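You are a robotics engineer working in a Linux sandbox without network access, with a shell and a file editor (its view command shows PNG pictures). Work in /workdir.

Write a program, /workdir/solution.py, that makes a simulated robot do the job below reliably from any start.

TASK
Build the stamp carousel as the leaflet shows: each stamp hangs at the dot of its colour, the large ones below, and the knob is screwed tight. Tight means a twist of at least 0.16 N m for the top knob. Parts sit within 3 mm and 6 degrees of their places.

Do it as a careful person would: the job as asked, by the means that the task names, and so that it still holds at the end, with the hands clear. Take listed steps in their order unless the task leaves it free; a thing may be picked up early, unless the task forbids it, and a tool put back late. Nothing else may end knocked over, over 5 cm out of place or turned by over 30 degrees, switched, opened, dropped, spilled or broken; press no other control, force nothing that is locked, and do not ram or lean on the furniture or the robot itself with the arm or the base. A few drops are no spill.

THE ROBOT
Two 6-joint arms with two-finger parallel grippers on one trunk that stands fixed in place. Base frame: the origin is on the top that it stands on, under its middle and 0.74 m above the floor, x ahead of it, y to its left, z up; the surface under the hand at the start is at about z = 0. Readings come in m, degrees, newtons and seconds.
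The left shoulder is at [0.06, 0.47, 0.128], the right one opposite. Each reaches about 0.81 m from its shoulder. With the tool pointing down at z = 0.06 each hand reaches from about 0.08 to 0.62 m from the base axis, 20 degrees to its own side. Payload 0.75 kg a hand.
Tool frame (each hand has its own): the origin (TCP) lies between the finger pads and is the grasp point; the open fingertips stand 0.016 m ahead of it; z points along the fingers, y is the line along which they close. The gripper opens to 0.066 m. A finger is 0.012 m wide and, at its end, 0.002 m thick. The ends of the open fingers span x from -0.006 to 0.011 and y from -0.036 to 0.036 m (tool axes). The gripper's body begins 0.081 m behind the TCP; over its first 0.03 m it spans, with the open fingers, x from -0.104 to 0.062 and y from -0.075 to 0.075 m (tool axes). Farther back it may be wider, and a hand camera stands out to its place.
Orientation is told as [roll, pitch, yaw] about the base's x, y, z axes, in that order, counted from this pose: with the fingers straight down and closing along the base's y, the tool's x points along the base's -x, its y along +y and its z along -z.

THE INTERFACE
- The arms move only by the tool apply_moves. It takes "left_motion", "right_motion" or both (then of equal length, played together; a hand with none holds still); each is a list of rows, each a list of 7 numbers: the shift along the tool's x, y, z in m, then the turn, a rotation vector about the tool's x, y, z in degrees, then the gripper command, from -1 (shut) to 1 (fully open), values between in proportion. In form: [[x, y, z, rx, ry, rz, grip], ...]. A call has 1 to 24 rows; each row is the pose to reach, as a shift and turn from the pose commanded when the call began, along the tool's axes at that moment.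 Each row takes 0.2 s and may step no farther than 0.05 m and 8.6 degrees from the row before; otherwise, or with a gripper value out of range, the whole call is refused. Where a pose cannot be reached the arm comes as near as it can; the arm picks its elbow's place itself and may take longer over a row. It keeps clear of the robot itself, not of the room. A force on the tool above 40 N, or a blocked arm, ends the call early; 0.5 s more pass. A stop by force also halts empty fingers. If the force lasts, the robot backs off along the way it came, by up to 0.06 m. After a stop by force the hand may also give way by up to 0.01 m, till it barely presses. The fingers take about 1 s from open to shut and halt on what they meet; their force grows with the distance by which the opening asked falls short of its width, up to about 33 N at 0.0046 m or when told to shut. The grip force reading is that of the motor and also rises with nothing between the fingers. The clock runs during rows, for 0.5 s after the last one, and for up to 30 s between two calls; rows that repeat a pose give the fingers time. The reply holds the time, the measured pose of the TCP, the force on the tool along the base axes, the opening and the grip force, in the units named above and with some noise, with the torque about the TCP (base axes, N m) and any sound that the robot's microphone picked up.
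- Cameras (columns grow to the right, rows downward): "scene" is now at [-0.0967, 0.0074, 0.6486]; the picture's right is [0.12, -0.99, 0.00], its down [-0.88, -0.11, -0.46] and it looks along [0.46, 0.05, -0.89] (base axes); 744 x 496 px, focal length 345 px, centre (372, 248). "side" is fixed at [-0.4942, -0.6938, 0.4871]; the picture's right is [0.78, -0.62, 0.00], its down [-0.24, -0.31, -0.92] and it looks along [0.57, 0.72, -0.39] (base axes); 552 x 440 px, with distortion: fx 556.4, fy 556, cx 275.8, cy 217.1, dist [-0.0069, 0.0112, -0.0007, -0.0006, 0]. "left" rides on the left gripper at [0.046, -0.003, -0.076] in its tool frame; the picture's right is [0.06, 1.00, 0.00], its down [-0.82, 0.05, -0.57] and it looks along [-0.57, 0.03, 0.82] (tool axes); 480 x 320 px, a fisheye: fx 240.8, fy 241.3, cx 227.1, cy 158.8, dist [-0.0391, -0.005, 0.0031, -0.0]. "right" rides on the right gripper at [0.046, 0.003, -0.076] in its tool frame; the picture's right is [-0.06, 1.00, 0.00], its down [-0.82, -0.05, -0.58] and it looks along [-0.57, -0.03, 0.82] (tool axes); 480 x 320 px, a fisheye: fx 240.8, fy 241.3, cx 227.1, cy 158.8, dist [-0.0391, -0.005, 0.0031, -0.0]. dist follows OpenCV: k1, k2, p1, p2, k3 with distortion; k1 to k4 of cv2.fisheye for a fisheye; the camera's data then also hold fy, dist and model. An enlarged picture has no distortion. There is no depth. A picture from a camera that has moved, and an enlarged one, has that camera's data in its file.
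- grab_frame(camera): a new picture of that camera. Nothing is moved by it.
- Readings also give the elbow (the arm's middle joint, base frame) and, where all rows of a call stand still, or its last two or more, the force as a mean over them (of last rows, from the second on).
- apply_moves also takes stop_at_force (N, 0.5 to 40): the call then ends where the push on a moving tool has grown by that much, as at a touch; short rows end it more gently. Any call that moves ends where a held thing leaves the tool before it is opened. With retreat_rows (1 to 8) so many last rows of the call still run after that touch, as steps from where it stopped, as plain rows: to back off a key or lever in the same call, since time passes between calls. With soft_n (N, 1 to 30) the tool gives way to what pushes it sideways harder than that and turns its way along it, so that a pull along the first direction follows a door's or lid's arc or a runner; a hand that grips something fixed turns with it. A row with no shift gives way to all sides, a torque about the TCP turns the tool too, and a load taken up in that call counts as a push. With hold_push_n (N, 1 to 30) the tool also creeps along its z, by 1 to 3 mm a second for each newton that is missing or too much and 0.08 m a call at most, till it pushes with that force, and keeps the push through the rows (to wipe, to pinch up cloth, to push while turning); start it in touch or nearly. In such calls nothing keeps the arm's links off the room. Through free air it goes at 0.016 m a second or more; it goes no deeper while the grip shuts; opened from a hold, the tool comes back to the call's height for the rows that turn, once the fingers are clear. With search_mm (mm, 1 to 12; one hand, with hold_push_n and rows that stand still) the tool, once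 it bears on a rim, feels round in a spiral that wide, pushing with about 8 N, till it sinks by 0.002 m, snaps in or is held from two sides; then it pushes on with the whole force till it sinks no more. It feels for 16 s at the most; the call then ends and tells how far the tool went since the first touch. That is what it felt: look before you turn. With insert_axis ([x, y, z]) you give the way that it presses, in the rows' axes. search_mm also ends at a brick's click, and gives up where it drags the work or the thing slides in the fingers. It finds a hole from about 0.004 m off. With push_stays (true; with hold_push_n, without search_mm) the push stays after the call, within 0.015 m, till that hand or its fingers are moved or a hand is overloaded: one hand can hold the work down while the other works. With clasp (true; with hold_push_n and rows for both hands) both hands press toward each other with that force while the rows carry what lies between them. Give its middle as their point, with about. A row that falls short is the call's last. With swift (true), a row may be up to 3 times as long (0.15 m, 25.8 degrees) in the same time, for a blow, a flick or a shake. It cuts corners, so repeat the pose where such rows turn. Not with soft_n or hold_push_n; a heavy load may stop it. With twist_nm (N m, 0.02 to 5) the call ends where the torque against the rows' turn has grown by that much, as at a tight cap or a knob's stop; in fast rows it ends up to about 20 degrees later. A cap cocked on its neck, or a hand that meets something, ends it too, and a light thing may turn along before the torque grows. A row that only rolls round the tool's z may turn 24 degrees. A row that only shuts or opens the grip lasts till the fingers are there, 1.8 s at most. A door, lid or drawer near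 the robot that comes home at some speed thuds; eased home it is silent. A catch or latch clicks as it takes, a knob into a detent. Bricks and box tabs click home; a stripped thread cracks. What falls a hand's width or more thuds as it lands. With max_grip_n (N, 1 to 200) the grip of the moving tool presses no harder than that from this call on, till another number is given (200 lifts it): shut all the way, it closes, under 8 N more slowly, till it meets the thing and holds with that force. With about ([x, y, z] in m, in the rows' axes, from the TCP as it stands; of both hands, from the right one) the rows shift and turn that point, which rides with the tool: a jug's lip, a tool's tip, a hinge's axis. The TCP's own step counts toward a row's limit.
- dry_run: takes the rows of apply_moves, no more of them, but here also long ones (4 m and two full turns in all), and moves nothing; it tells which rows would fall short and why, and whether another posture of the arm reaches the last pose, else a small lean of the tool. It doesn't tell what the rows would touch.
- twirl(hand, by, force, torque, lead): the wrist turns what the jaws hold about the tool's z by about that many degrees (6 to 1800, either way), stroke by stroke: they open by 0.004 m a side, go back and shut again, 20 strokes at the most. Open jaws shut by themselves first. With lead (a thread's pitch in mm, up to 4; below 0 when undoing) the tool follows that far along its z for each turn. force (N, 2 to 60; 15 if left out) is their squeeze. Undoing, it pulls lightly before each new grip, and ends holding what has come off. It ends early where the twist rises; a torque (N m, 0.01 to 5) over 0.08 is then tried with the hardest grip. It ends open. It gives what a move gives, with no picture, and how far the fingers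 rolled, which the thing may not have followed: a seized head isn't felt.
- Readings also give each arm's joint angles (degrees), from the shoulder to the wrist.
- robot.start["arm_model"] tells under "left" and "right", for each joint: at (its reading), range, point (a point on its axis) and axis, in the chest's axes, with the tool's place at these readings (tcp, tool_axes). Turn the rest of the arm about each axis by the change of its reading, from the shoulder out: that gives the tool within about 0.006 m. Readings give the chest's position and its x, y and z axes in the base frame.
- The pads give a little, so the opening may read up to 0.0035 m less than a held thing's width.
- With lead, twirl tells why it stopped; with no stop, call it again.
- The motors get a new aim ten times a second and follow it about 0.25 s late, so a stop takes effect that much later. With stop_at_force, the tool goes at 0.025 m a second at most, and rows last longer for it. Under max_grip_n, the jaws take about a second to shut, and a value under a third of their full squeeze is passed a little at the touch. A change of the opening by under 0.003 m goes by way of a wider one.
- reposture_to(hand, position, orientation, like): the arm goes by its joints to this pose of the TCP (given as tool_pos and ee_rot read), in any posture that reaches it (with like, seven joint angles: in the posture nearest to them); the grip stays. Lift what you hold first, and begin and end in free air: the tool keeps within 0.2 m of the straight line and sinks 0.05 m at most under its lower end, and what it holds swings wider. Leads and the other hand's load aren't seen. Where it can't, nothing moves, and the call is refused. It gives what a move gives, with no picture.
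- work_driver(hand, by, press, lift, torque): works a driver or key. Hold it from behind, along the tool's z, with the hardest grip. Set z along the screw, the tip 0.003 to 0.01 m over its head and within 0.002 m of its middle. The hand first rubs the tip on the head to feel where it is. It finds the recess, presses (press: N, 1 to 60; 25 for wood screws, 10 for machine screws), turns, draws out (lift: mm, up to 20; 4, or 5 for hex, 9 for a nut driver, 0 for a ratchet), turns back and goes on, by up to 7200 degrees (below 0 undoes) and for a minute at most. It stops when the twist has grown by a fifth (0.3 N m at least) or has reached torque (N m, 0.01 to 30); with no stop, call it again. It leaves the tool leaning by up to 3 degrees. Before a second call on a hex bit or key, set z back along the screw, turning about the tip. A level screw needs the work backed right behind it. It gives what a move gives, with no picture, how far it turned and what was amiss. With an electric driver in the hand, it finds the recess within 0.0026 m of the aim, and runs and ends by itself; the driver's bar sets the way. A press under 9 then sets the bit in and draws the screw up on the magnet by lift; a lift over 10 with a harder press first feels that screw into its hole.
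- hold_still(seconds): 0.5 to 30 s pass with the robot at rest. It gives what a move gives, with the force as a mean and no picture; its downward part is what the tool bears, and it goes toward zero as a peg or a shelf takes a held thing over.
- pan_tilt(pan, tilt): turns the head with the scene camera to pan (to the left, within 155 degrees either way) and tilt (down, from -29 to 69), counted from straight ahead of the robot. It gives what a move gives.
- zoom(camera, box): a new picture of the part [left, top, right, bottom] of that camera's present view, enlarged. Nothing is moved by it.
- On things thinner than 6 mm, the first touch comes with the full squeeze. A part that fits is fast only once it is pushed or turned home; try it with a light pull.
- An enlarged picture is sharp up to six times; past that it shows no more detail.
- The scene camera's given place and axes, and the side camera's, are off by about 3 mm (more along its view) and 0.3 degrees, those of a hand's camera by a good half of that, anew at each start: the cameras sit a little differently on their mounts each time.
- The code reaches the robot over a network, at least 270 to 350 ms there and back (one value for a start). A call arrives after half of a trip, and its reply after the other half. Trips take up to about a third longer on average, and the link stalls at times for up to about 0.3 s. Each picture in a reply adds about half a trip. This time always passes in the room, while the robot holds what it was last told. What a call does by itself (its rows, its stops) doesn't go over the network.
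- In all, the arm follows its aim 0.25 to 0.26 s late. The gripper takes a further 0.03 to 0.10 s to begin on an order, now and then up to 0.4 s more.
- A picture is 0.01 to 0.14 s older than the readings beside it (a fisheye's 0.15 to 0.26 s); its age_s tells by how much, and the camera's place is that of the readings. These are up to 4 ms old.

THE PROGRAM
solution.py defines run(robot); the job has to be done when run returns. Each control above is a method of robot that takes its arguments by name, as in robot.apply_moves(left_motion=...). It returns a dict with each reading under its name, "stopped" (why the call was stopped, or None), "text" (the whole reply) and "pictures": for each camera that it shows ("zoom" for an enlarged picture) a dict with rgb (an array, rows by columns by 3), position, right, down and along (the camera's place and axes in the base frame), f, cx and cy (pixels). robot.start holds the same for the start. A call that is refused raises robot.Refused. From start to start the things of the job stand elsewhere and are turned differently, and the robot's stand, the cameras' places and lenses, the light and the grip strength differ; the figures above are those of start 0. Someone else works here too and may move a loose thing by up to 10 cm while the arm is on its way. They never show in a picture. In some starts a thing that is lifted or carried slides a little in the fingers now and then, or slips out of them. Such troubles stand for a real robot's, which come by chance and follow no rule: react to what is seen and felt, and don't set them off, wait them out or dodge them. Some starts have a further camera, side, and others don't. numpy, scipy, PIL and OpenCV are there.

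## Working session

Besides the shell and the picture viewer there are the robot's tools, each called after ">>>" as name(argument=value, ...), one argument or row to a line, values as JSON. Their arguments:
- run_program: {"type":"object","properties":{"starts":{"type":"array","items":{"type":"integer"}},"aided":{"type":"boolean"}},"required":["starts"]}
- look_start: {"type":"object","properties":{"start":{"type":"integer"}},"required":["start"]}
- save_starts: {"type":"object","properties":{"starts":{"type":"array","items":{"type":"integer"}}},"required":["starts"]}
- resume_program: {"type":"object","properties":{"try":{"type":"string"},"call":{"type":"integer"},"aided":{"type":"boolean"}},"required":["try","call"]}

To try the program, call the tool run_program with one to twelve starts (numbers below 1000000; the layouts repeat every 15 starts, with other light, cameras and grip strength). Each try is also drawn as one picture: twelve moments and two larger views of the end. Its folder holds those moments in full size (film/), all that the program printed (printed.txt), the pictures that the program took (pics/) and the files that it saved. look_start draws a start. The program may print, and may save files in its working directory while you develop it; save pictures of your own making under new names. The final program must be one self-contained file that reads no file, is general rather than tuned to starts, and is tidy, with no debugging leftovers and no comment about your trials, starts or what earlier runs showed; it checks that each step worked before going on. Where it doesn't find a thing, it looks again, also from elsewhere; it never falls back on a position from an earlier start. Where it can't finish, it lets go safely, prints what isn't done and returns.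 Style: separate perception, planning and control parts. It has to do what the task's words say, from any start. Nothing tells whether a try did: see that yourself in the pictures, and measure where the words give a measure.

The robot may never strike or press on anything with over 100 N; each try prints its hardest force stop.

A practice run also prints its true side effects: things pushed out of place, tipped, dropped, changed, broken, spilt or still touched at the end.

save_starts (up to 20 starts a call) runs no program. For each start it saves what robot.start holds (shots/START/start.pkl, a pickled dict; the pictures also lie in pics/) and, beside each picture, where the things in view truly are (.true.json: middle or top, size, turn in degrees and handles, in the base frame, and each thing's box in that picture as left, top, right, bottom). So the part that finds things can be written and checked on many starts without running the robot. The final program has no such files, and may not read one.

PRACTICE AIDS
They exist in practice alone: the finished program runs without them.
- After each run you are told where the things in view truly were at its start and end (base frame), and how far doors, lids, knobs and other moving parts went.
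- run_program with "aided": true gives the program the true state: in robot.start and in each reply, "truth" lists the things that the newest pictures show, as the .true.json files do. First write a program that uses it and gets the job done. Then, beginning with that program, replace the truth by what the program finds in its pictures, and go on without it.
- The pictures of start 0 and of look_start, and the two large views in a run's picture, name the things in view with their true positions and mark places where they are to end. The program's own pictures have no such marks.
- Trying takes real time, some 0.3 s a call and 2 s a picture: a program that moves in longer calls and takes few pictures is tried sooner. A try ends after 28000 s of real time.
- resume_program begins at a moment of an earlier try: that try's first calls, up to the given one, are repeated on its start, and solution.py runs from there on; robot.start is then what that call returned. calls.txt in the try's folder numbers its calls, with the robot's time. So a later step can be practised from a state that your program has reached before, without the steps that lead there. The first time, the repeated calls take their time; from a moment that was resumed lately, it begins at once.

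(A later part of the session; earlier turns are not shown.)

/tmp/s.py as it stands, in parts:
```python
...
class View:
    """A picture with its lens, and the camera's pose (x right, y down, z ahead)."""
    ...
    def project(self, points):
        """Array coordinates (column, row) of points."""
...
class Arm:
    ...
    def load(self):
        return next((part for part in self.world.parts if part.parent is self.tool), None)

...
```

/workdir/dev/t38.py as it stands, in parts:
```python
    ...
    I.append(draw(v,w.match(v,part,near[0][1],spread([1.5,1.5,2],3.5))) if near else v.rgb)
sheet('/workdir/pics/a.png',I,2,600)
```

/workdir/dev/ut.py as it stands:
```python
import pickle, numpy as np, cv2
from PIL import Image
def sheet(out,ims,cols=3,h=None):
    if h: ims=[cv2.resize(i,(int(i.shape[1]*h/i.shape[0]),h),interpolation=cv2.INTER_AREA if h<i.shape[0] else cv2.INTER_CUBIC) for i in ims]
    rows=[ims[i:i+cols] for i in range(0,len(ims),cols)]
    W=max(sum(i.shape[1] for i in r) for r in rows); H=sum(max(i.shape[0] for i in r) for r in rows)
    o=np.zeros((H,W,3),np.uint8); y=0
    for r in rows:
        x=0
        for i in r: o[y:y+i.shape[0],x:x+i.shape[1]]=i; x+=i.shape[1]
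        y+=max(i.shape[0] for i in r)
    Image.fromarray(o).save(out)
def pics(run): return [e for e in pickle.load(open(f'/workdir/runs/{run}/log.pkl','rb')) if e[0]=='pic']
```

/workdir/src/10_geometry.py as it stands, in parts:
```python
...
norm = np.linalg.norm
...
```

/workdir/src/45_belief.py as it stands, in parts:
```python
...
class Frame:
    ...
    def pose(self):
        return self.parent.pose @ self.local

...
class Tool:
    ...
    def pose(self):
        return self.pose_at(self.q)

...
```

>>> run_program(
  starts=[97,98,99,100,101,102,103,104,105,106,107,108],
)

```text
start 97: the program ran to its end; ended at 932 s after 614 calls; force stops 0; side effects: none; picture: runs/049_start97/film.png
truly, at the start (base frame, m): carousel foot middle [0.162, -0.022, 0.09], turned -85.0 degrees; short sleeve middle [0.196, 0.152, 0.032], turned -89.0 degrees; large wheel middle [0.137, 0.277, 0.018], turned -64.0 degrees; large stamp middle [0.147, -0.206, 0.035], turned -89.0 degrees; large stamp middle [0.018, -0.266, 0.035], turned -89.0 degrees; large stamp middle [0.083, -0.324, 0.035], turned -89.0 degrees; large stamp middle [0.211, -0.146, 0.035], turned -89.0 degrees; large stamp middle [0.081, -0.148, 0.035], turned -89.0 degrees; large stamp middle [0.213, -0.263, 0.035], turned -89.0 degrees; large stamp middle [0.017, -0.208, 0.035], turned -89.0 degrees; large stamp middle [0.148, -0.264, 0.035], turned -89.0 degrees; long sleeve middle [0.134, 0.149, 0.037], turned -89.0 degrees; small wheel middle [0.022, 0.18, 0.018], turned -64.0 degrees; small stamp middle [0.018, -0.325, 0.035], turned -89.0 degrees; small stamp middle [0.082, -0.207, 0.035], turned -89.0 degrees; small stamp middle [0.016, -0.149, 0.035], turned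 -89.0 degrees
truly, at the end (base frame, m): carousel foot middle [0.214, -0.009, 0.09], turned -87.0 degrees; short sleeve middle [0.215, -0.009, 0.046], turned -74.0 degrees; large wheel middle [0.215, -0.01, 0.08], turned -132.0 degrees; large stamp middle [0.166, 0.035, 0.069], turned 130.0 degrees; large stamp middle [0.148, -0.013, 0.069], turned 144.0 degrees; large stamp middle [0.171, -0.059, 0.069], turned -95.0 degrees; large stamp middle [0.218, -0.076, 0.069], turned -85.0 degrees; large stamp middle [0.264, -0.053, 0.069], turned -61.0 degrees; large stamp middle [0.281, -0.005, 0.069], turned 15.0 degrees; large stamp middle [0.259, 0.04, 0.069], turned 13.0 degrees; large stamp middle [0.211, 0.057, 0.069], turned 98.0 degrees; long sleeve middle [0.214, -0.009, 0.119], turned -88.0 degrees; small wheel middle [0.214, -0.009, 0.158], turned 91.0 degrees; small stamp middle [0.251, -0.008, 0.147], turned 26.0 degrees; small stamp middle [0.225, 0.026, 0.147], turned 120.0 degrees; small stamp middle [0.184, 0.012, 0.147], turned 173.0 degrees
The carousel is built, its knob tight.

start 98: the program ran to its end; ended at 895 s after 552 calls; force stops 0; side effects: none; picture: runs/049_start98/film.png
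truly, at the start (base frame, m): carousel foot middle [0.173, 0.015, 0.09], turned -81.0 degrees; short sleeve middle [0.213, 0.153, 0.032], turned -85.0 degrees; large wheel middle [0.146, 0.274, 0.018], turned -60.0 degrees; large stamp middle [0.128, -0.205, 0.035], turned -84.0 degrees; large stamp middle [0.004, -0.275, 0.035], turned -84.0 degrees; large stamp middle [0.074, -0.327, 0.035], turned -84.0 degrees; large stamp middle [0.187, -0.14, 0.035], turned -84.0 degrees; large stamp middle [0.057, -0.153, 0.035], turned -84.0 degrees; large stamp middle [0.198, -0.257, 0.035], turned -84.0 degrees; large stamp middle [-0.002, -0.217, 0.035], turned -84.0 degrees; large stamp middle [0.133, -0.263, 0.035], turned -84.0 degrees; long sleeve middle [0.152, 0.146, 0.037], turned -85.0 degrees; small wheel middle [0.037, 0.17, 0.018], turned -60.0 degrees; small stamp middle [0.01, -0.334, 0.035], turned -84.0 degrees; small stamp middle [0.063, -0.211, 0.035], turned -84.0 degrees; small stamp middle [-0.007, -0.159, 0.035], turned -84.0 degrees
truly, at the end (base frame, m): carousel foot middle [0.174, 0.015, 0.09], turned -81.0 degrees; short sleeve middle [0.173, 0.016, 0.046], turned -102.0 degrees; large wheel middle [0.173, 0.016, 0.08], turned 12.0 degrees; large stamp middle [0.188, -0.049, 0.069], turned -87.0 degrees; large stamp middle [0.23, -0.02, 0.069], turned -21.0 degrees; large stamp middle [0.238, 0.03, 0.069], turned 158.0 degrees; large stamp middle [0.209, 0.072, 0.069], turned 109.0 degrees; large stamp middle [0.159, 0.081, 0.069], turned 133.0 degrees; large stamp middle [0.118, 0.051, 0.069], turned -149.0 degrees; large stamp middle [0.109, 0.001, 0.069], turned -147.0 degrees; large stamp middle [0.137, -0.04, 0.069], turned -73.0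 degrees; long sleeve middle [0.174, 0.015, 0.119], turned -95.0 degrees; small wheel middle [0.174, 0.016, 0.158], turned -121.0 degrees; small stamp middle [0.141, 0.036, 0.147], turned 123.0 degrees; small stamp middle [0.145, -0.008, 0.147], turned -94.0 degrees; small stamp middle [0.188, -0.019, 0.147], turned -113.0 degrees
The carousel is built, its knob tight.

start 99: the program ran to its end; ended at 873 s after 568 calls; force stops 0; side effects: none; picture: runs/049_start99/film.png
truly, at the start (base frame, m): carousel foot middle [0.16, -0.045, 0.09], turned -102.0 degrees; short sleeve middle [0.218, 0.176, 0.032], turned -80.0 degrees; large wheel middle [0.14, 0.291, 0.018], turned -55.0 degrees; large stamp middle [0.142, -0.231, 0.035], turned -90.0 degrees; large stamp middle [0.012, -0.289, 0.035], turned -90.0 degrees; large stamp middle [0.077, -0.347, 0.035], turned -90.0 degrees; large stamp middle [0.207, -0.172, 0.035], turned -90.0 degrees; large stamp middle [0.077, -0.172, 0.035], turned -90.0 degrees; large stamp middle [0.207, -0.289, 0.035], turned -90.0 degrees; large stamp middle [0.012, -0.23, 0.035], turned -90.0 degrees; large stamp middle [0.142, -0.289, 0.035], turned -90.0 degrees; long sleeve middle [0.157, 0.163, 0.037], turned -80.0 degrees; small wheel middle [0.041, 0.177, 0.018], turned -55.0 degrees; small stamp middle [0.012, -0.348, 0.035], turned -90.0 degrees; small stamp middle [0.077, -0.231, 0.035], turned -90.0 degrees; small stamp middle [0.012, -0.172, 0.035], turned -90.0 degrees
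truly, at the end (base frame, m): carousel foot middle [0.16, -0.045, 0.09], turned -103.0 degrees; short sleeve middle [0.16, -0.045, 0.046], turned -97.0 degrees; large wheel middle [0.16, -0.045, 0.08], turned -125.0 degrees; large stamp middle [0.106, -0.006, 0.069], turned 137.0 degrees; large stamp middle [0.094, -0.056, 0.069], turned 148.0 degrees; large stamp middle [0.123, -0.099, 0.069], turned 0.0 degrees; large stamp middle [0.172, -0.11, 0.069], turned -80.0 degrees; large stamp middle [0.215, -0.083, 0.069], turned -59.0 degrees; large stamp middle [0.225, -0.033, 0.069], turned 23.0 degrees; large stamp middle [0.198, 0.01, 0.069], turned 18.0 degrees; large stamp middle [0.149, 0.021, 0.069], turned 98.0 degrees; long sleeve middle [0.16, -0.045, 0.119], turned -87.0 degrees; small wheel middle [0.16, -0.045, 0.158], turned -126.0 degrees; small stamp middle [0.13, -0.023, 0.147], turned 96.0 degrees; small stamp middle [0.13, -0.067, 0.147], turned -96.0 degrees; small stamp middle [0.172, -0.08, 0.147], turned -118.0 degrees
The carousel is built, its knob tight.

start 100: the program ran to its end; ended at 897 s after 602 calls; force stops 0; side effects: none; picture: runs/049_start100/film.png
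truly, at the start (base frame, m): carousel foot middle [0.155, -0.007, 0.09], turned -70.0 degrees; short sleeve middle [0.201, 0.135, 0.032], turned -88.0 degrees; large wheel middle [0.142, 0.26, 0.018], turned -63.0 degrees; large stamp middle [0.153, -0.22, 0.035], turned -88.0 degrees; large stamp middle [0.025, -0.284, 0.035], turned -88.0 degrees; large stamp middle [0.092, -0.34, 0.035], turned -88.0 degrees; large stamp middle [0.215, -0.159, 0.035], turned -88.0 degrees; large stamp middle [0.086, -0.165, 0.035], turned -88.0 degrees; large stamp middle [0.22, -0.276, 0.035], turned -88.0 degrees; large stamp middle [0.023, -0.225, 0.035], turned -88.0 degrees; large stamp middle [0.155, -0.279, 0.035], turned -88.0 degrees; long sleeve middle [0.139, 0.132, 0.037], turned -88.0 degrees; small wheel middle [0.026, 0.163, 0.018], turned -63.0 degrees; small stamp middle [0.027, -0.342, 0.035], turned -88.0 degrees; small stamp middle [0.088, -0.223, 0.035], turned -88.0 degrees; small stamp middle [0.021, -0.167, 0.035], turned -88.0 degrees
truly, at the end (base frame, m): carousel foot middle [0.155, -0.007, 0.09], turned -70.0 degrees; short sleeve middle [0.155, -0.006, 0.046], turned -106.0 degrees; large wheel middle [0.155, -0.006, 0.08], turned 11.0 degrees; large stamp middle [0.167, -0.071, 0.069], turned -83.0 degrees; large stamp middle [0.209, -0.044, 0.069], turned -18.0 degrees; large stamp middle [0.22, 0.007, 0.069], turned 160.0 degrees; large stamp middle [0.191, 0.049, 0.069], turned 111.0 degrees; large stamp middle [0.142, 0.059, 0.069], turned 133.0 degrees; large stamp middle [0.1, 0.031, 0.069], turned -148.0 degrees; large stamp middle [0.09, -0.019, 0.069], turned -149.0 degrees; large stamp middle [0.118, -0.061, 0.069], turned -68.0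 degrees; long sleeve middle [0.154, -0.007, 0.119], turned -104.0 degrees; small wheel middle [0.154, -0.007, 0.158], turned 99.0 degrees; small stamp middle [0.191, -0.001, 0.147], turned 14.0 degrees; small stamp middle [0.16, 0.03, 0.147], turned 133.0 degrees; small stamp middle [0.121, 0.011, 0.147], turned -175.0 degrees
The carousel is built, its knob tight.

start 101: the program ran to its end; ended at 1057 s after 668 calls; force stops 0; side effects: none; picture: runs/049_start101/film.png
truly, at the start (base frame, m): carousel foot middle [0.143, -0.016, 0.09], turned -87.0 degrees; short sleeve middle [0.216, 0.16, 0.032], turned -83.0 degrees; large wheel middle [0.144, 0.277, 0.018], turned -58.0 degrees; large stamp middle [0.137, -0.218, 0.035], turned -95.0 degrees; large stamp middle [0.003, -0.266, 0.035], turned -95.0 degrees; large stamp middle [0.063, -0.329, 0.035], turned -95.0 degrees; large stamp middle [0.207, -0.164, 0.035], turned -95.0 degrees; large stamp middle [0.077, -0.154, 0.035], turned -95.0 degrees; large stamp middle [0.197, -0.281, 0.035], turned -95.0 degrees; large stamp middle [0.008, -0.207, 0.035], turned -95.0 degrees; large stamp middle [0.132, -0.276, 0.035], turned -95.0 degrees; long sleeve middle [0.155, 0.15, 0.037], turned -83.0 degrees; small wheel middle [0.04, 0.169, 0.018], turned -58.0 degrees; small stamp middle [-0.002, -0.324, 0.035], turned -95.0 degrees; small stamp middle [0.072, -0.212, 0.035], turned -95.0 degrees; small stamp middle [0.012, -0.149, 0.035], turned -95.0 degrees
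truly, at the end (base frame, m): carousel foot middle [0.143, -0.015, 0.09], turned -88.0 degrees; short sleeve middle [0.143, -0.015, 0.046], turned -108.0 degrees; large wheel middle [0.143, -0.015, 0.08], turned 13.0 degrees; large stamp middle [0.158, -0.079, 0.069], turned 153.0 degrees; large stamp middle [0.199, -0.05, 0.069], turned -77.0 degrees; large stamp middle [0.207, 0.0, 0.069], turned -5.0 degrees; large stamp middle [0.178, 0.041, 0.069], turned 105.0 degrees; large stamp middle [0.128, 0.05, 0.069], turned 126.0 degrees; large stamp middle [0.086, 0.02, 0.069], turned -153.0 degrees; large stamp middle [0.078, -0.031, 0.069], turned -154.0 degrees; large stamp middle [0.107, -0.071, 0.069], turned -79.0 degrees; long sleeve middle [0.143, -0.015, 0.119], turned -105.0 degrees; small wheel middle [0.142, -0.016, 0.158], turned 104.0 degrees; small stamp middle [0.178, -0.006, 0.147], turned 2.0 degrees; small stamp middle [0.144, 0.022, 0.147], turned 123.0 degrees; small stamp middle [0.108, -0.001, 0.147], turned -172.0 degrees
Setback: the large wheel slipped out of the left hand
Setback: the red large stamp slipped out of the right hand
The carousel is built, its knob tight.

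start 102: the program ran to its end; ended at 849 s after 550 calls; force stops 0; side effects: none; picture: runs/049_start102/film.png
truly, at the start (base frame, m): carousel foot middle [0.147, -0.023, 0.09], turned -107.0 degrees; short sleeve middle [0.191, 0.164, 0.032], turned -95.0 degrees; large wheel middle [0.145, 0.294, 0.018], turned -70.0 degrees; large stamp middle [0.137, -0.217, 0.035], turned -85.0 degrees; large stamp middle [0.013, -0.287, 0.035], turned -85.0 degrees; large stamp middle [0.083, -0.339, 0.035], turned -85.0 degrees; large stamp middle [0.196, -0.152, 0.035], turned -85.0 degrees; large stamp middle [0.067, -0.165, 0.035], turned -85.0 degrees; large stamp middle [0.207, -0.269, 0.035], turned -85.0 degrees; large stamp middle [0.007, -0.229, 0.035], turned -85.0 degrees; large stamp middle [0.142, -0.275, 0.035], turned -85.0 degrees; long sleeve middle [0.129, 0.167, 0.037], turned -95.0 degrees; small wheel middle [0.02, 0.21, 0.018], turned -70.0 degrees; small stamp middle [0.019, -0.346, 0.035], turned -85.0 degrees; small stamp middle [0.072, -0.223, 0.035], turned -85.0 degrees; small stamp middle [0.002, -0.171, 0.035], turned -85.0 degrees
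truly, at the end (base frame, m): carousel foot middle [0.147, -0.022, 0.09], turned -107.0 degrees; short sleeve middle [0.148, -0.022, 0.046], turned -95.0 degrees; large wheel middle [0.147, -0.022, 0.08], turned -129.0 degrees; large stamp middle [0.096, 0.02, 0.069], turned 138.0 degrees; large stamp middle [0.081, -0.028, 0.069], turned 150.0 degrees; large stamp middle [0.106, -0.073, 0.069], turned 8.0 degrees; large stamp middle [0.153, -0.088, 0.069], turned -78.0 degrees; large stamp middle [0.199, -0.064, 0.069], turned -58.0 degrees; large stamp middle [0.213, -0.015, 0.069], turned 22.0 degrees; large stamp middle [0.189, 0.03, 0.069], turned 20.0 degrees; large stamp middle [0.141, 0.044, 0.069], turned 99.0 degrees; long sleeve middle [0.147, -0.022, 0.119], turned -100.0 degrees; small wheel middle [0.147, -0.023, 0.158], turned 162.0 degrees; small stamp middle [0.159, 0.013, 0.147], turned 46.0 degrees; small stamp middle [0.116, 0.0, 0.147], turned 110.0 degrees; small stamp middle [0.117, -0.044, 0.147], turned -109.0 degrees
The carousel is built, its knob tight.

start 103: the program ran to its end; ended at 891 s after 567 calls; force stops 0; side effects: none; picture: runs/049_start103/film.png
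truly, at the start (base frame, m): carousel foot middle [0.143, 0.009, 0.09], turned -61.0 degrees; short sleeve middle [0.195, 0.165, 0.032], turned -92.0 degrees; large wheel middle [0.143, 0.293, 0.018], turned -67.0 degrees; large stamp middle [0.145, -0.223, 0.035], turned -88.0 degrees; large stamp middle [0.017, -0.286, 0.035], turned -88.0 degrees; large stamp middle [0.083, -0.342, 0.035], turned -88.0 degrees; large stamp middle [0.208, -0.163, 0.035], turned -88.0 degrees; large stamp middle [0.078, -0.167, 0.035], turned -88.0 degrees; large stamp middle [0.211, -0.28, 0.035], turned -88.0 degrees; large stamp middle [0.015, -0.227, 0.035], turned -88.0 degrees; large stamp middle [0.146, -0.282, 0.035], turned -88.0 degrees; long sleeve middle [0.133, 0.165, 0.037], turned -92.0 degrees; small wheel middle [0.023, 0.202, 0.018], turned -67.0 degrees; small stamp middle [0.018, -0.344, 0.035], turned -88.0 degrees; small stamp middle [0.08, -0.225, 0.035], turned -88.0 degrees; small stamp middle [0.013, -0.169, 0.035], turned -88.0 degrees
truly, at the end (base frame, m): carousel foot middle [0.143, 0.009, 0.09], turned -62.0 degrees; short sleeve middle [0.143, 0.009, 0.046], turned -107.0 degrees; large wheel middle [0.143, 0.009, 0.08], turned 17.0 degrees; large stamp middle [0.161, -0.054, 0.069], turned -85.0 degrees; large stamp middle [0.202, -0.022, 0.069], turned -17.0 degrees; large stamp middle [0.207, 0.029, 0.069], turned 156.0 degrees; large stamp middle [0.175, 0.068, 0.069], turned 111.0 degrees; large stamp middle [0.124, 0.073, 0.069], turned 133.0 degrees; large stamp middle [0.085, 0.041, 0.069], turned -149.0 degrees; large stamp middle [0.079, -0.009, 0.069], turned -151.0 degrees; large stamp middle [0.112, -0.049, 0.069], turned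 -70.0 degrees; long sleeve middle [0.143, 0.009, 0.119], turned -100.0 degrees; small wheel middle [0.143, 0.009, 0.158], turned 27.0 degrees; small stamp middle [0.16, -0.024, 0.147], turned -94.0 degrees; small stamp middle [0.181, 0.016, 0.147], turned 46.0 degrees; small stamp middle [0.148, 0.046, 0.147], turned 111.0 degrees
Setback: the small wheel slipped out of the left hand
The carousel is built, its knob tight.

start 104: the program ran to its end; ended at 845 s after 535 calls; force stops 0; side effects: none; picture: runs/049_start104/film.png
truly, at the start (base frame, m): carousel foot middle [0.165, 0.016, 0.09], turned -88.0 degrees; short sleeve middle [0.186, 0.156, 0.032], turned -97.0 degrees; large wheel middle [0.145, 0.287, 0.018], turned -72.0 degrees; large stamp middle [0.143, -0.223, 0.035], turned -88.0 degrees; large stamp middle [0.014, -0.286, 0.035], turned -88.0 degrees; large stamp middle [0.081, -0.342, 0.035], turned -88.0 degrees; large stamp middle [0.206, -0.163, 0.035], turned -88.0 degrees; large stamp middle [0.076, -0.167, 0.035], turned -88.0 degrees; large stamp middle [0.209, -0.28, 0.035], turned -88.0 degrees; large stamp middle [0.013, -0.227, 0.035], turned -88.0 degrees; large stamp middle [0.144, -0.282, 0.035], turned -88.0 degrees; long sleeve middle [0.124, 0.161, 0.037], turned -97.0 degrees; small wheel middle [0.017, 0.208, 0.018], turned -72.0 degrees; small stamp middle [0.016, -0.344, 0.035], turned -88.0 degrees; small stamp middle [0.078, -0.225, 0.035], turned -88.0 degrees; small stamp middle [0.011, -0.169, 0.035], turned -88.0 degrees
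truly, at the end (base frame, m): carousel foot middle [0.164, 0.016, 0.09], turned -88.0 degrees; short sleeve middle [0.165, 0.017, 0.046], turned -95.0 degrees; large wheel middle [0.164, 0.017, 0.08], turned -174.0 degrees; large stamp middle [0.158, 0.083, 0.069], turned 94.0 degrees; large stamp middle [0.113, 0.059, 0.069], turned 104.0 degrees; large stamp middle [0.098, 0.01, 0.069], turned 66.0 degrees; large stamp middle [0.123, -0.035, 0.069], turned -71.0 degrees; large stamp middle [0.171, -0.049, 0.069], turned -102.0 degrees; large stamp middle [0.216, -0.025, 0.069], turned -20.0 degrees; large stamp middle [0.23, 0.024, 0.069], turned -30.0 degrees; large stamp middle [0.207, 0.068, 0.069], turned 52.0 degrees; long sleeve middle [0.165, 0.016, 0.119], turned -97.0 degrees; small wheel middle [0.164, 0.016, 0.158], turned 163.0 degrees; small stamp middle [0.176, 0.053, 0.147], turned 43.0 degrees; small stamp middle [0.133, 0.039, 0.147], turned 113.0 degrees; small stamp middle [0.134, -0.005, 0.147], turned -108.0 degrees
The carousel is built, its knob tight.

start 105: the program ran to its end; ended at 897 s after 584 calls; force stops 0; side effects: none; picture: runs/049_start105/film.png
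truly, at the start (base frame, m): carousel foot middle [0.144, -0.024, 0.09], turned -67.0 degrees; short sleeve middle [0.198, 0.158, 0.032], turned -89.0 degrees; large wheel middle [0.141, 0.283, 0.018], turned -64.0 degrees; large stamp middle [0.138, -0.228, 0.035], turned -88.0 degrees; large stamp middle [0.01, -0.291, 0.035], turned -88.0 degrees; large stamp middle [0.077, -0.347, 0.035], turned -88.0 degrees; large stamp middle [0.201, -0.168, 0.035], turned -88.0 degrees; large stamp middle [0.071, -0.172, 0.035], turned -88.0 degrees; large stamp middle [0.205, -0.285, 0.035], turned -88.0 degrees; large stamp middle [0.008, -0.232, 0.035], turned -88.0 degrees; large stamp middle [0.14, -0.287, 0.035], turned -88.0 degrees; long sleeve middle [0.137, 0.155, 0.037], turned -89.0 degrees; small wheel middle [0.024, 0.187, 0.018], turned -64.0 degrees; small stamp middle [0.012, -0.349, 0.035], turned -88.0 degrees; small stamp middle [0.073, -0.23, 0.035], turned -88.0 degrees; small stamp middle [0.006, -0.174, 0.035], turned -88.0 degrees
truly, at the end (base frame, m): carousel foot middle [0.146, -0.027, 0.09], turned -71.0 degrees; short sleeve middle [0.146, -0.027, 0.046], turned -95.0 degrees; large wheel middle [0.146, -0.027, 0.08], turned -128.0 degrees; large stamp middle [0.094, 0.015, 0.069], turned 137.0 degrees; large stamp middle [0.079, -0.034, 0.069], turned 151.0 degrees; large stamp middle [0.105, -0.079, 0.069], turned -1.0 degrees; large stamp middle [0.154, -0.092, 0.069], turned -83.0 degrees; large stamp middle [0.198, -0.067, 0.069], turned -58.0 degrees; large stamp middle [0.211, -0.018, 0.069], turned 23.0 degrees; large stamp middle [0.187, 0.026, 0.069], turned 15.0 degrees; large stamp middle [0.138, 0.04, 0.069], turned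 98.0 degrees; long sleeve middle [0.146, -0.027, 0.119], turned -108.0 degrees; small wheel middle [0.145, -0.027, 0.158], turned 16.0 degrees; small stamp middle [0.155, -0.063, 0.147], turned -97.0 degrees; small stamp middle [0.183, -0.028, 0.147], turned 52.0 degrees; small stamp middle [0.158, 0.007, 0.147], turned 106.0 degrees
The carousel is built, its knob tight.

start 106: the program ran to its end; ended at 871 s after 551 calls; force stops 0; side effects: none; picture: runs/049_start106/film.png
truly, at the start (base frame, m): carousel foot middle [0.138, -0.006, 0.09], turned -77.0 degrees; short sleeve middle [0.202, 0.15, 0.032], turned -83.0 degrees; large wheel middle [0.131, 0.268, 0.018], turned -58.0 degrees; large stamp middle [0.137, -0.222, 0.035], turned -91.0 degrees; large stamp middle [0.006, -0.279, 0.035], turned -91.0 degrees; large stamp middle [0.071, -0.338, 0.035], turned -91.0 degrees; large stamp middle [0.202, -0.164, 0.035], turned -91.0 degrees; large stamp middle [0.072, -0.163, 0.035], turned -91.0 degrees; large stamp middle [0.201, -0.281, 0.035], turned -91.0 degrees; large stamp middle [0.007, -0.221, 0.035], turned -91.0 degrees; large stamp middle [0.136, -0.281, 0.035], turned -91.0 degrees; long sleeve middle [0.14, 0.141, 0.037], turned -83.0 degrees; small wheel middle [0.025, 0.161, 0.018], turned -58.0 degrees; small stamp middle [0.006, -0.338, 0.035], turned -91.0 degrees; small stamp middle [0.072, -0.221, 0.035], turned -91.0 degrees; small stamp middle [0.007, -0.162, 0.035], turned -91.0 degrees
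truly, at the end (base frame, m): carousel foot middle [0.139, -0.006, 0.09], turned -78.0 degrees; short sleeve middle [0.139, -0.006, 0.046], turned -95.0 degrees; large wheel middle [0.139, -0.006, 0.08], turned -124.0 degrees; large stamp middle [0.084, 0.032, 0.069], turned 139.0 degrees; large stamp middle [0.074, -0.018, 0.069], turned 150.0 degrees; large stamp middle [0.103, -0.061, 0.069], turned 12.0 degrees; large stamp middle [0.152, -0.071, 0.069], turned -79.0 degrees; large stamp middle [0.194, -0.043, 0.069], turned -59.0 degrees; large stamp middle [0.204, 0.007, 0.069], turned 22.0 degrees; large stamp middle [0.177, 0.049, 0.069], turned 20.0 degrees; large stamp middle [0.127, 0.059, 0.069], turned 119.0 degrees; long sleeve middle [0.139, -0.006, 0.119], turned -91.0 degrees; small wheel middle [0.139, -0.006, 0.158], turned 97.0 degrees; small stamp middle [0.176, -0.002, 0.147], turned 22.0 degrees; small stamp middle [0.147, 0.031, 0.147], turned 118.0 degrees; small stamp middle [0.106, 0.012, 0.147], turned 178.0 degrees
The carousel is built, its knob tight.

start 107: the program ran to its end; ended at 863 s after 569 calls; force stops 0; side effects: none; picture: runs/049_start107/film.png
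truly, at the start (base frame, m): carousel foot middle [0.16, -0.04, 0.09], turned -93.0 degrees; short sleeve middle [0.188, 0.142, 0.032], turned -94.0 degrees; large wheel middle [0.141, 0.272, 0.018], turned -69.0 degrees; large stamp middle [0.143, -0.217, 0.035], turned -88.0 degrees; large stamp middle [0.015, -0.279, 0.035], turned -88.0 degrees; large stamp middle [0.081, -0.335, 0.035], turned -88.0 degrees; large stamp middle [0.206, -0.156, 0.035], turned -88.0 degrees; large stamp middle [0.076, -0.16, 0.035], turned -88.0 degrees; large stamp middle [0.21, -0.273, 0.035], turned -88.0 degrees; large stamp middle [0.013, -0.22, 0.035], turned -88.0 degrees; large stamp middle [0.145, -0.275, 0.035], turned -88.0 degrees; long sleeve middle [0.126, 0.145, 0.037], turned -94.0 degrees; small wheel middle [0.017, 0.187, 0.018], turned -69.0 degrees; small stamp middle [0.016, -0.337, 0.035], turned -88.0 degrees; small stamp middle [0.078, -0.219, 0.035], turned -88.0 degrees; small stamp middle [0.011, -0.162, 0.035], turned -88.0 degrees
truly, at the end (base frame, m): carousel foot middle [0.159, -0.04, 0.09], turned -93.0 degrees; short sleeve middle [0.16, -0.04, 0.046], turned -88.0 degrees; large wheel middle [0.16, -0.04, 0.08], turned -125.0 degrees; large stamp middle [0.106, -0.001, 0.069], turned 136.0 degrees; large stamp middle [0.094, -0.05, 0.069], turned 151.0 degrees; large stamp middle [0.122, -0.094, 0.069], turned 1.0 degrees; large stamp middle [0.171, -0.105, 0.069], turned -81.0 degrees; large stamp middle [0.214, -0.078, 0.069], turned -58.0 degrees; large stamp middle [0.225, -0.028, 0.069], turned 22.0 degrees; large stamp middle [0.198, 0.015, 0.069], turned 17.0 degrees; large stamp middle [0.149, 0.026, 0.069], turned 96.0 degrees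; long sleeve middle [0.159, -0.04, 0.119], turned -107.0 degrees; small wheel middle [0.159, -0.04, 0.158], turned 30.0 degrees; small stamp middle [0.178, -0.072, 0.147], turned -96.0 degrees; small stamp middle [0.196, -0.032, 0.147], turned 56.0 degrees; small stamp middle [0.163, -0.003, 0.147], turned 116.0 degrees
The carousel is built, its knob tight.

start 108: the program ran to its end; ended at 858 s after 569 calls; force stops 0; side effects: none; picture: runs/049_start108/film.png
truly, at the start (base frame, m): carousel foot middle [0.131, 0.017, 0.09], turned -82.0 degrees; short sleeve middle [0.211, 0.17, 0.032], turned -81.0 degrees; large wheel middle [0.137, 0.286, 0.018], turned -56.0 degrees; large stamp middle [0.137, -0.195, 0.035], turned -84.0 degrees; large stamp middle [0.014, -0.266, 0.035], turned -84.0 degrees; large stamp middle [0.084, -0.318, 0.035], turned -84.0 degrees; large stamp middle [0.196, -0.13, 0.035], turned -84.0 degrees; large stamp middle [0.067, -0.143, 0.035], turned -84.0 degrees; large stamp middle [0.208, -0.247, 0.035], turned -84.0 degrees; large stamp middle [0.008, -0.207, 0.035], turned -84.0 degrees; large stamp middle [0.143, -0.253, 0.035], turned -84.0 degrees; long sleeve middle [0.15, 0.159, 0.037], turned -81.0 degrees; small wheel middle [0.035, 0.176, 0.018], turned -56.0 degrees; small stamp middle [0.019, -0.324, 0.035], turned -84.0 degrees; small stamp middle [0.073, -0.201, 0.035], turned -84.0 degrees; small stamp middle [0.002, -0.149, 0.035], turned -84.0 degrees
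truly, at the end (base frame, m): carousel foot middle [0.131, 0.017, 0.09], turned -82.0 degrees; short sleeve middle [0.131, 0.018, 0.046], turned -108.0 degrees; large wheel middle [0.131, 0.018, 0.08], turned 17.0 degrees; large stamp middle [0.151, -0.045, 0.069], turned -80.0 degrees; large stamp middle [0.191, -0.013, 0.069], turned -11.0 degrees; large stamp middle [0.195, 0.038, 0.069], turned 56.0 degrees; large stamp middle [0.162, 0.077, 0.069], turned 112.0 degrees; large stamp middle [0.111, 0.081, 0.069], turned 140.0 degrees; large stamp middle [0.073, 0.049, 0.069], turned -147.0 degrees; large stamp middle [0.068, -0.002, 0.069], turned -146.0 degrees; large stamp middle [0.1, -0.041, 0.069], turned -66.0 degrees; long sleeve middle [0.131, 0.018, 0.119], turned -101.0 degrees; small wheel middle [0.131, 0.017, 0.158], turned 170.0 degrees; small stamp middle [0.137, 0.054, 0.147], turned 28.0 degrees; small stamp middle [0.098, 0.035, 0.147], turned 118.0 degrees; small stamp middle [0.104, -0.009, 0.147], turned -100.0 degrees
The carousel is built, its knob tight.
```

```bash
cd /workdir/dev && head -45 ../runs/049_start97/calls.txt | tr '\n' ';'; cat ../runs/049_start97/pics/003_zoom.json | tr -d ' \n'; python3 - <<'E'
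from lib import *
from PIL import Image
I=[]
for f in sorted(glob.glob('/workdir/runs/049_start97/pics/*.png')):
    n=f.split('/')[-1][:-4]
    if n.startswith('000'): continue
    im=np.array(Image.open(f).convert('RGB')); cv2.putText(im,n,(3,26),0,.9,(0,255,255),2); I.append(im)
    if len(I)==15: break
sheet('/workdir/pics/a.png',I,5,280)
E
```

```text
1 1.3 s pan_tilt;2 1.6 s grab_frame;3 3.8 s zoom;4 10.7 s zoom;5 16.8 s zoom;6 22.8 s zoom;7 23.7 s dry_run;8 25.8 s apply_moves;9 26.9 s reposture_to;10 27.7 s dry_run;11 31.8 s apply_moves;12 32.9 s reposture_to;13 33.2 s grab_frame;14 34.1 s zoom;15 35.0 s dry_run;16 38.0 s apply_moves;17 38.9 s dry_run;18 41.7 s apply_moves;19 42.1 s grab_frame;20 44.1 s dry_run;21 47.0 s apply_moves;22 47.4 s zoom;23 48.2 s zoom;24 48.9 s zoom;25 50.6 s dry_run;26 53.5 s apply_moves;27 53.8 s zoom;28 55.8 s apply_moves;29 57.1 s apply_moves;30 58.8 s apply_moves;31 60.4 s apply_moves;32 60.8 s zoom;33 62.1 s dry_run;34 65.4 s apply_moves;35 65.7 s zoom;36 67.2 s apply_moves;37 67.6 s zoom;38 68.3 s zoom;39 69.7 s apply_moves;40 70.7 s apply_moves;41 71.1 s zoom;42 71.7 s zoom;43 73.0 s apply_moves;44 74.9 s apply_moves;45 75.4 s zoom;{"position":[-0.103,-0.0,0.6431],"right":[-0.0008,-1.0,0.0],"down":[-0.9266,0.0007,-0.3761],"along":[0.3761,-0.0003,-0.9266],"f":948.6,"cx":372.0,"cy":199.9,"age_s":0.019}
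```

View /workdir/pics/a.png

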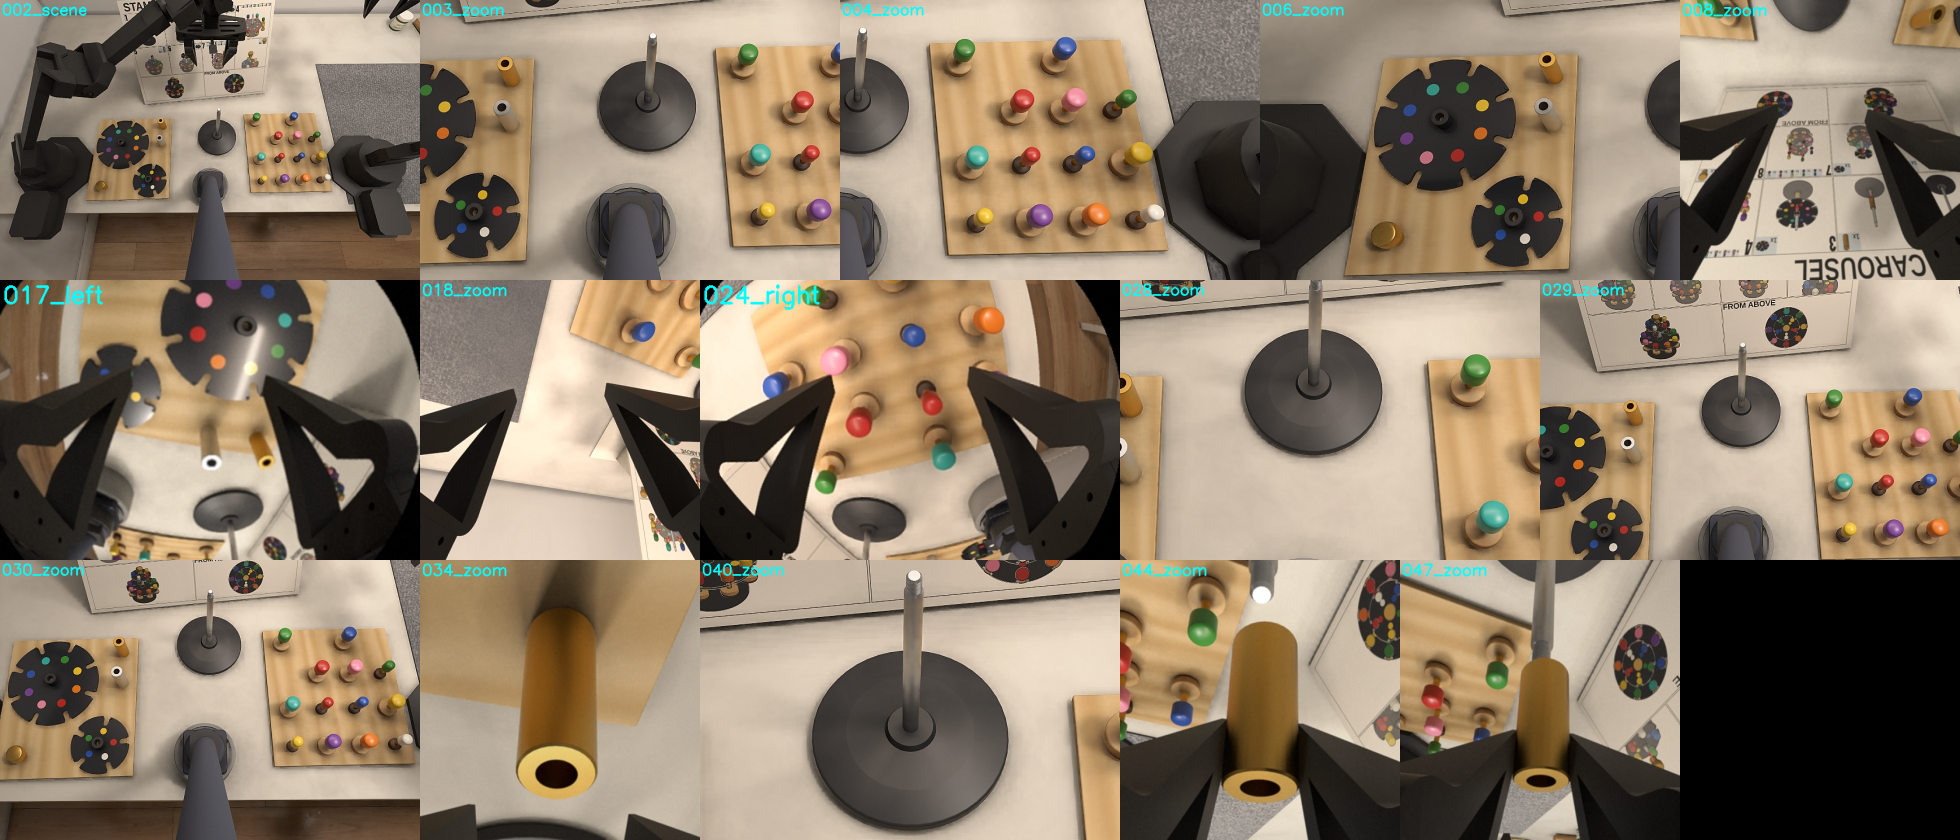

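```bash
cd /workdir/dev && cat > audit2.py <<'E'
from lib import *
import json
from PIL import Image
F={97:(.214,-.009),98:(.174,.015),99:(.16,-.045),100:(.155,-.007),101:(.143,-.015),102:(.147,-.022),103:(.143,.009),104:(.164,.016),105:(.146,-.027),106:(.139,-.006),107:(.159,-.04),108:(.131,.017)}
ims=[]
for s,xy in F.items():
    J=[(f,json.load(open(f))) for f in sorted(glob.glob(f'/workdir/runs/049_start{s}/pics/*.json'),key=lambda f:int(f.split('/')[-1].split('_')[0]))]
    G=[g for k,g in ((k,list(g)) for k,g in itertools.groupby(J,lambda x:x[1]['position'][2]>.6)) if k and len(g)>=4]
    G=[g for g in G if int(g[0][0].split('/')[-1].split('_')[0])>250 and sum(x[1]['f']>1500 for x in g)>=2]
    for (f,j),z,rad in ((max(G[0],key=lambda x:x[1]['f']),.082,.088),(J[-1],.13,.085)):
        im=np.array(Image.open(f[:-4]+'png').convert('RGB')); v=View({**j,'rgb':im}); c=np.r_[xy,z]; r=int(rad*v.focal[0]/norm(c-v.pose.p))
        o=cv2.resize(cv2.getRectSubPix(im,(2*r,2*r),tuple(map(float,v.project(c)))),(320,320),interpolation=cv2.INTER_AREA)
        o=(255*(o/255.)**.8).astype(np.uint8); cv2.putText(o,str(s),(3,18),0,.6,(0,255,255),2); ims.append(o)
sheet('/workdir/pics/a.png',ims,6)
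E
python3 audit2.py
```

```text
(no output)
```

View /workdir/pics/a.png

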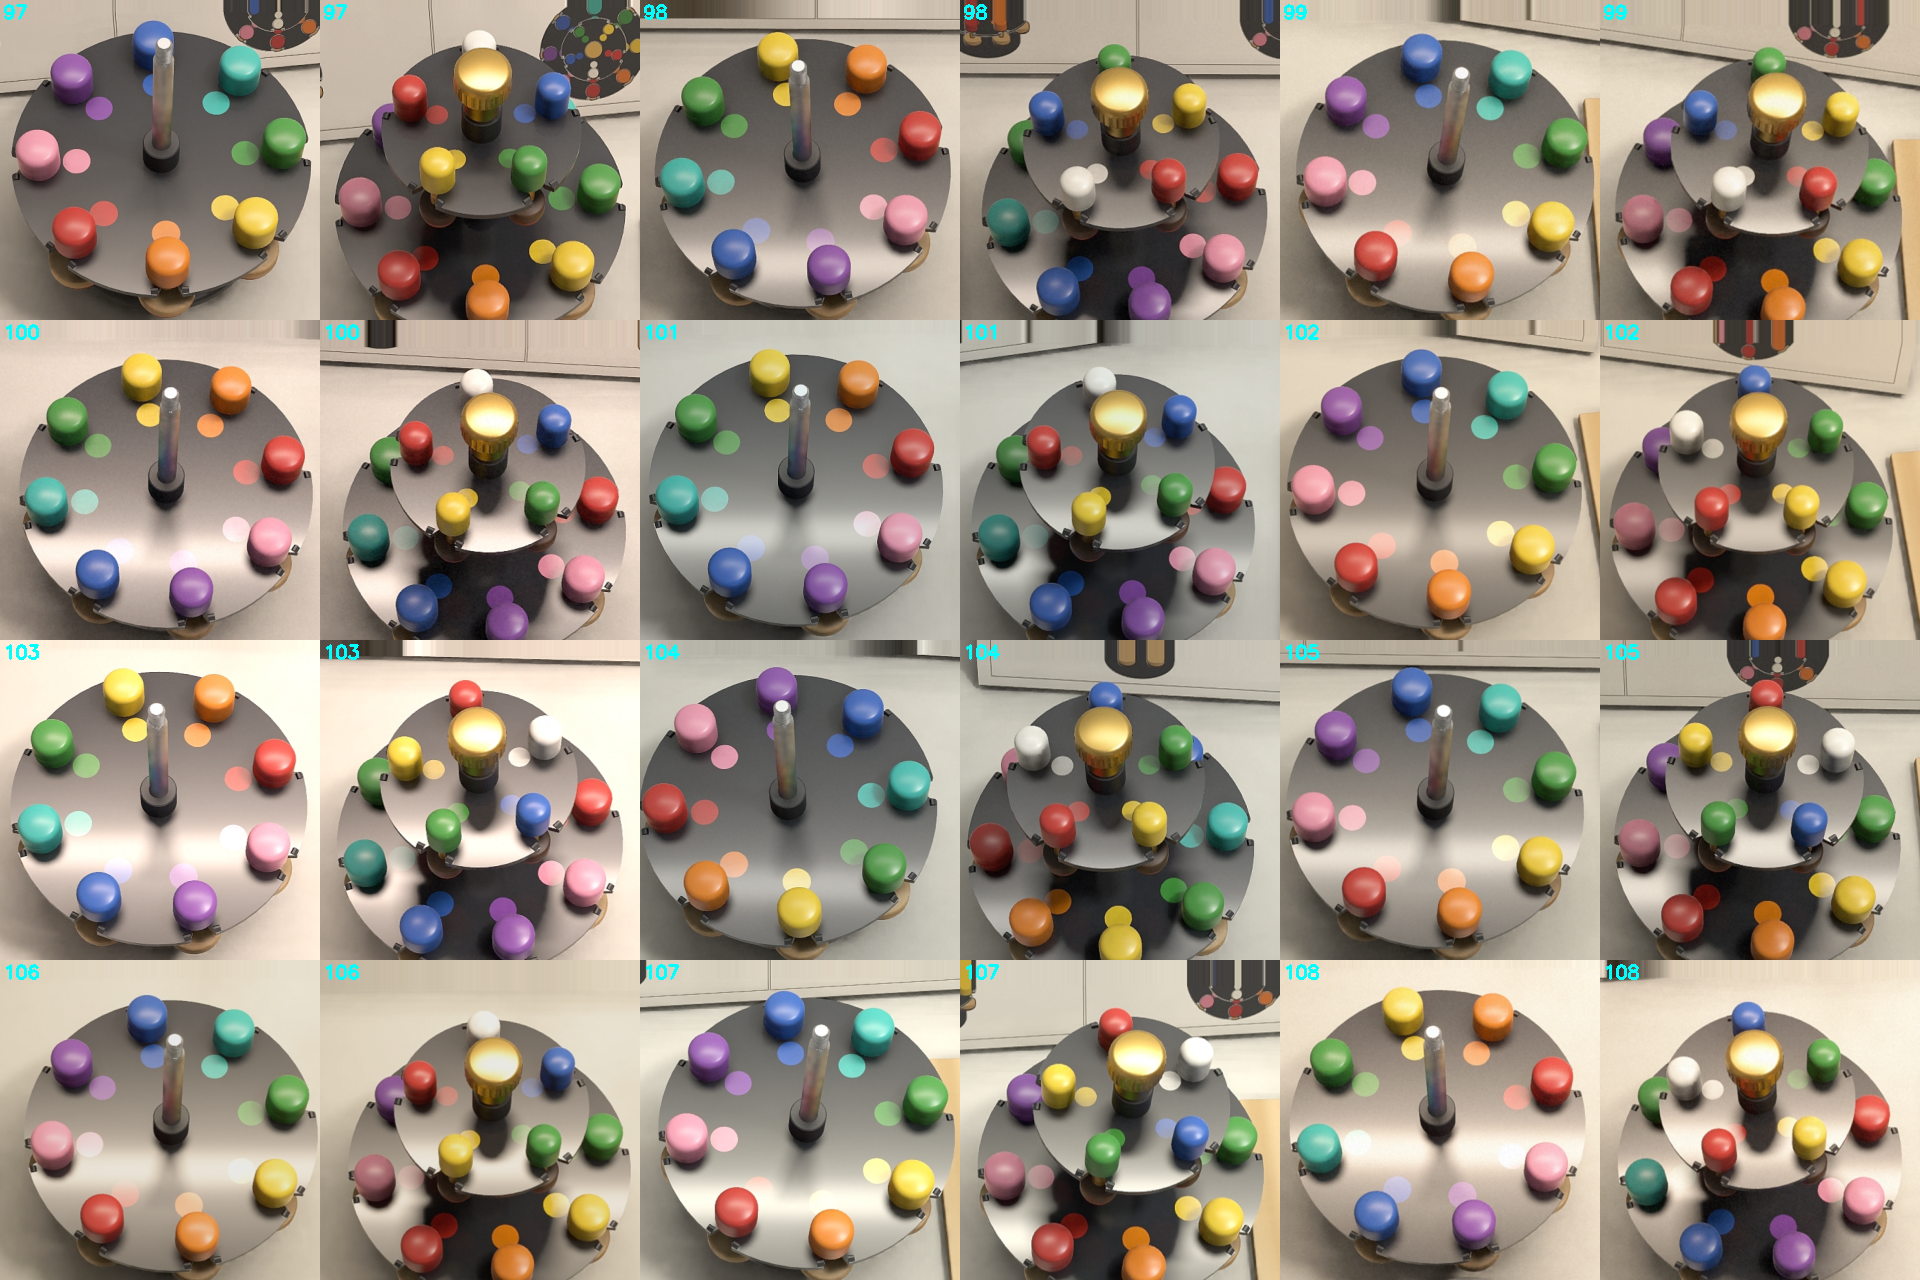

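```bash
cd /workdir && cmp solution.py runs/049_start108/solution.py && echo same; grep -n -i "truth\|open(\|pickle\|print(\|TODO\|debug\|trial\|time\.sleep" solution.py; python3 -m py_compile solution.py && echo ok
```

```text
same
2595:        print(f"Not done: {'; '.join(left)}." if left else "The carousel is built, its knob tight.")
2605:            print(f"Setback: {trouble}")
ok
```

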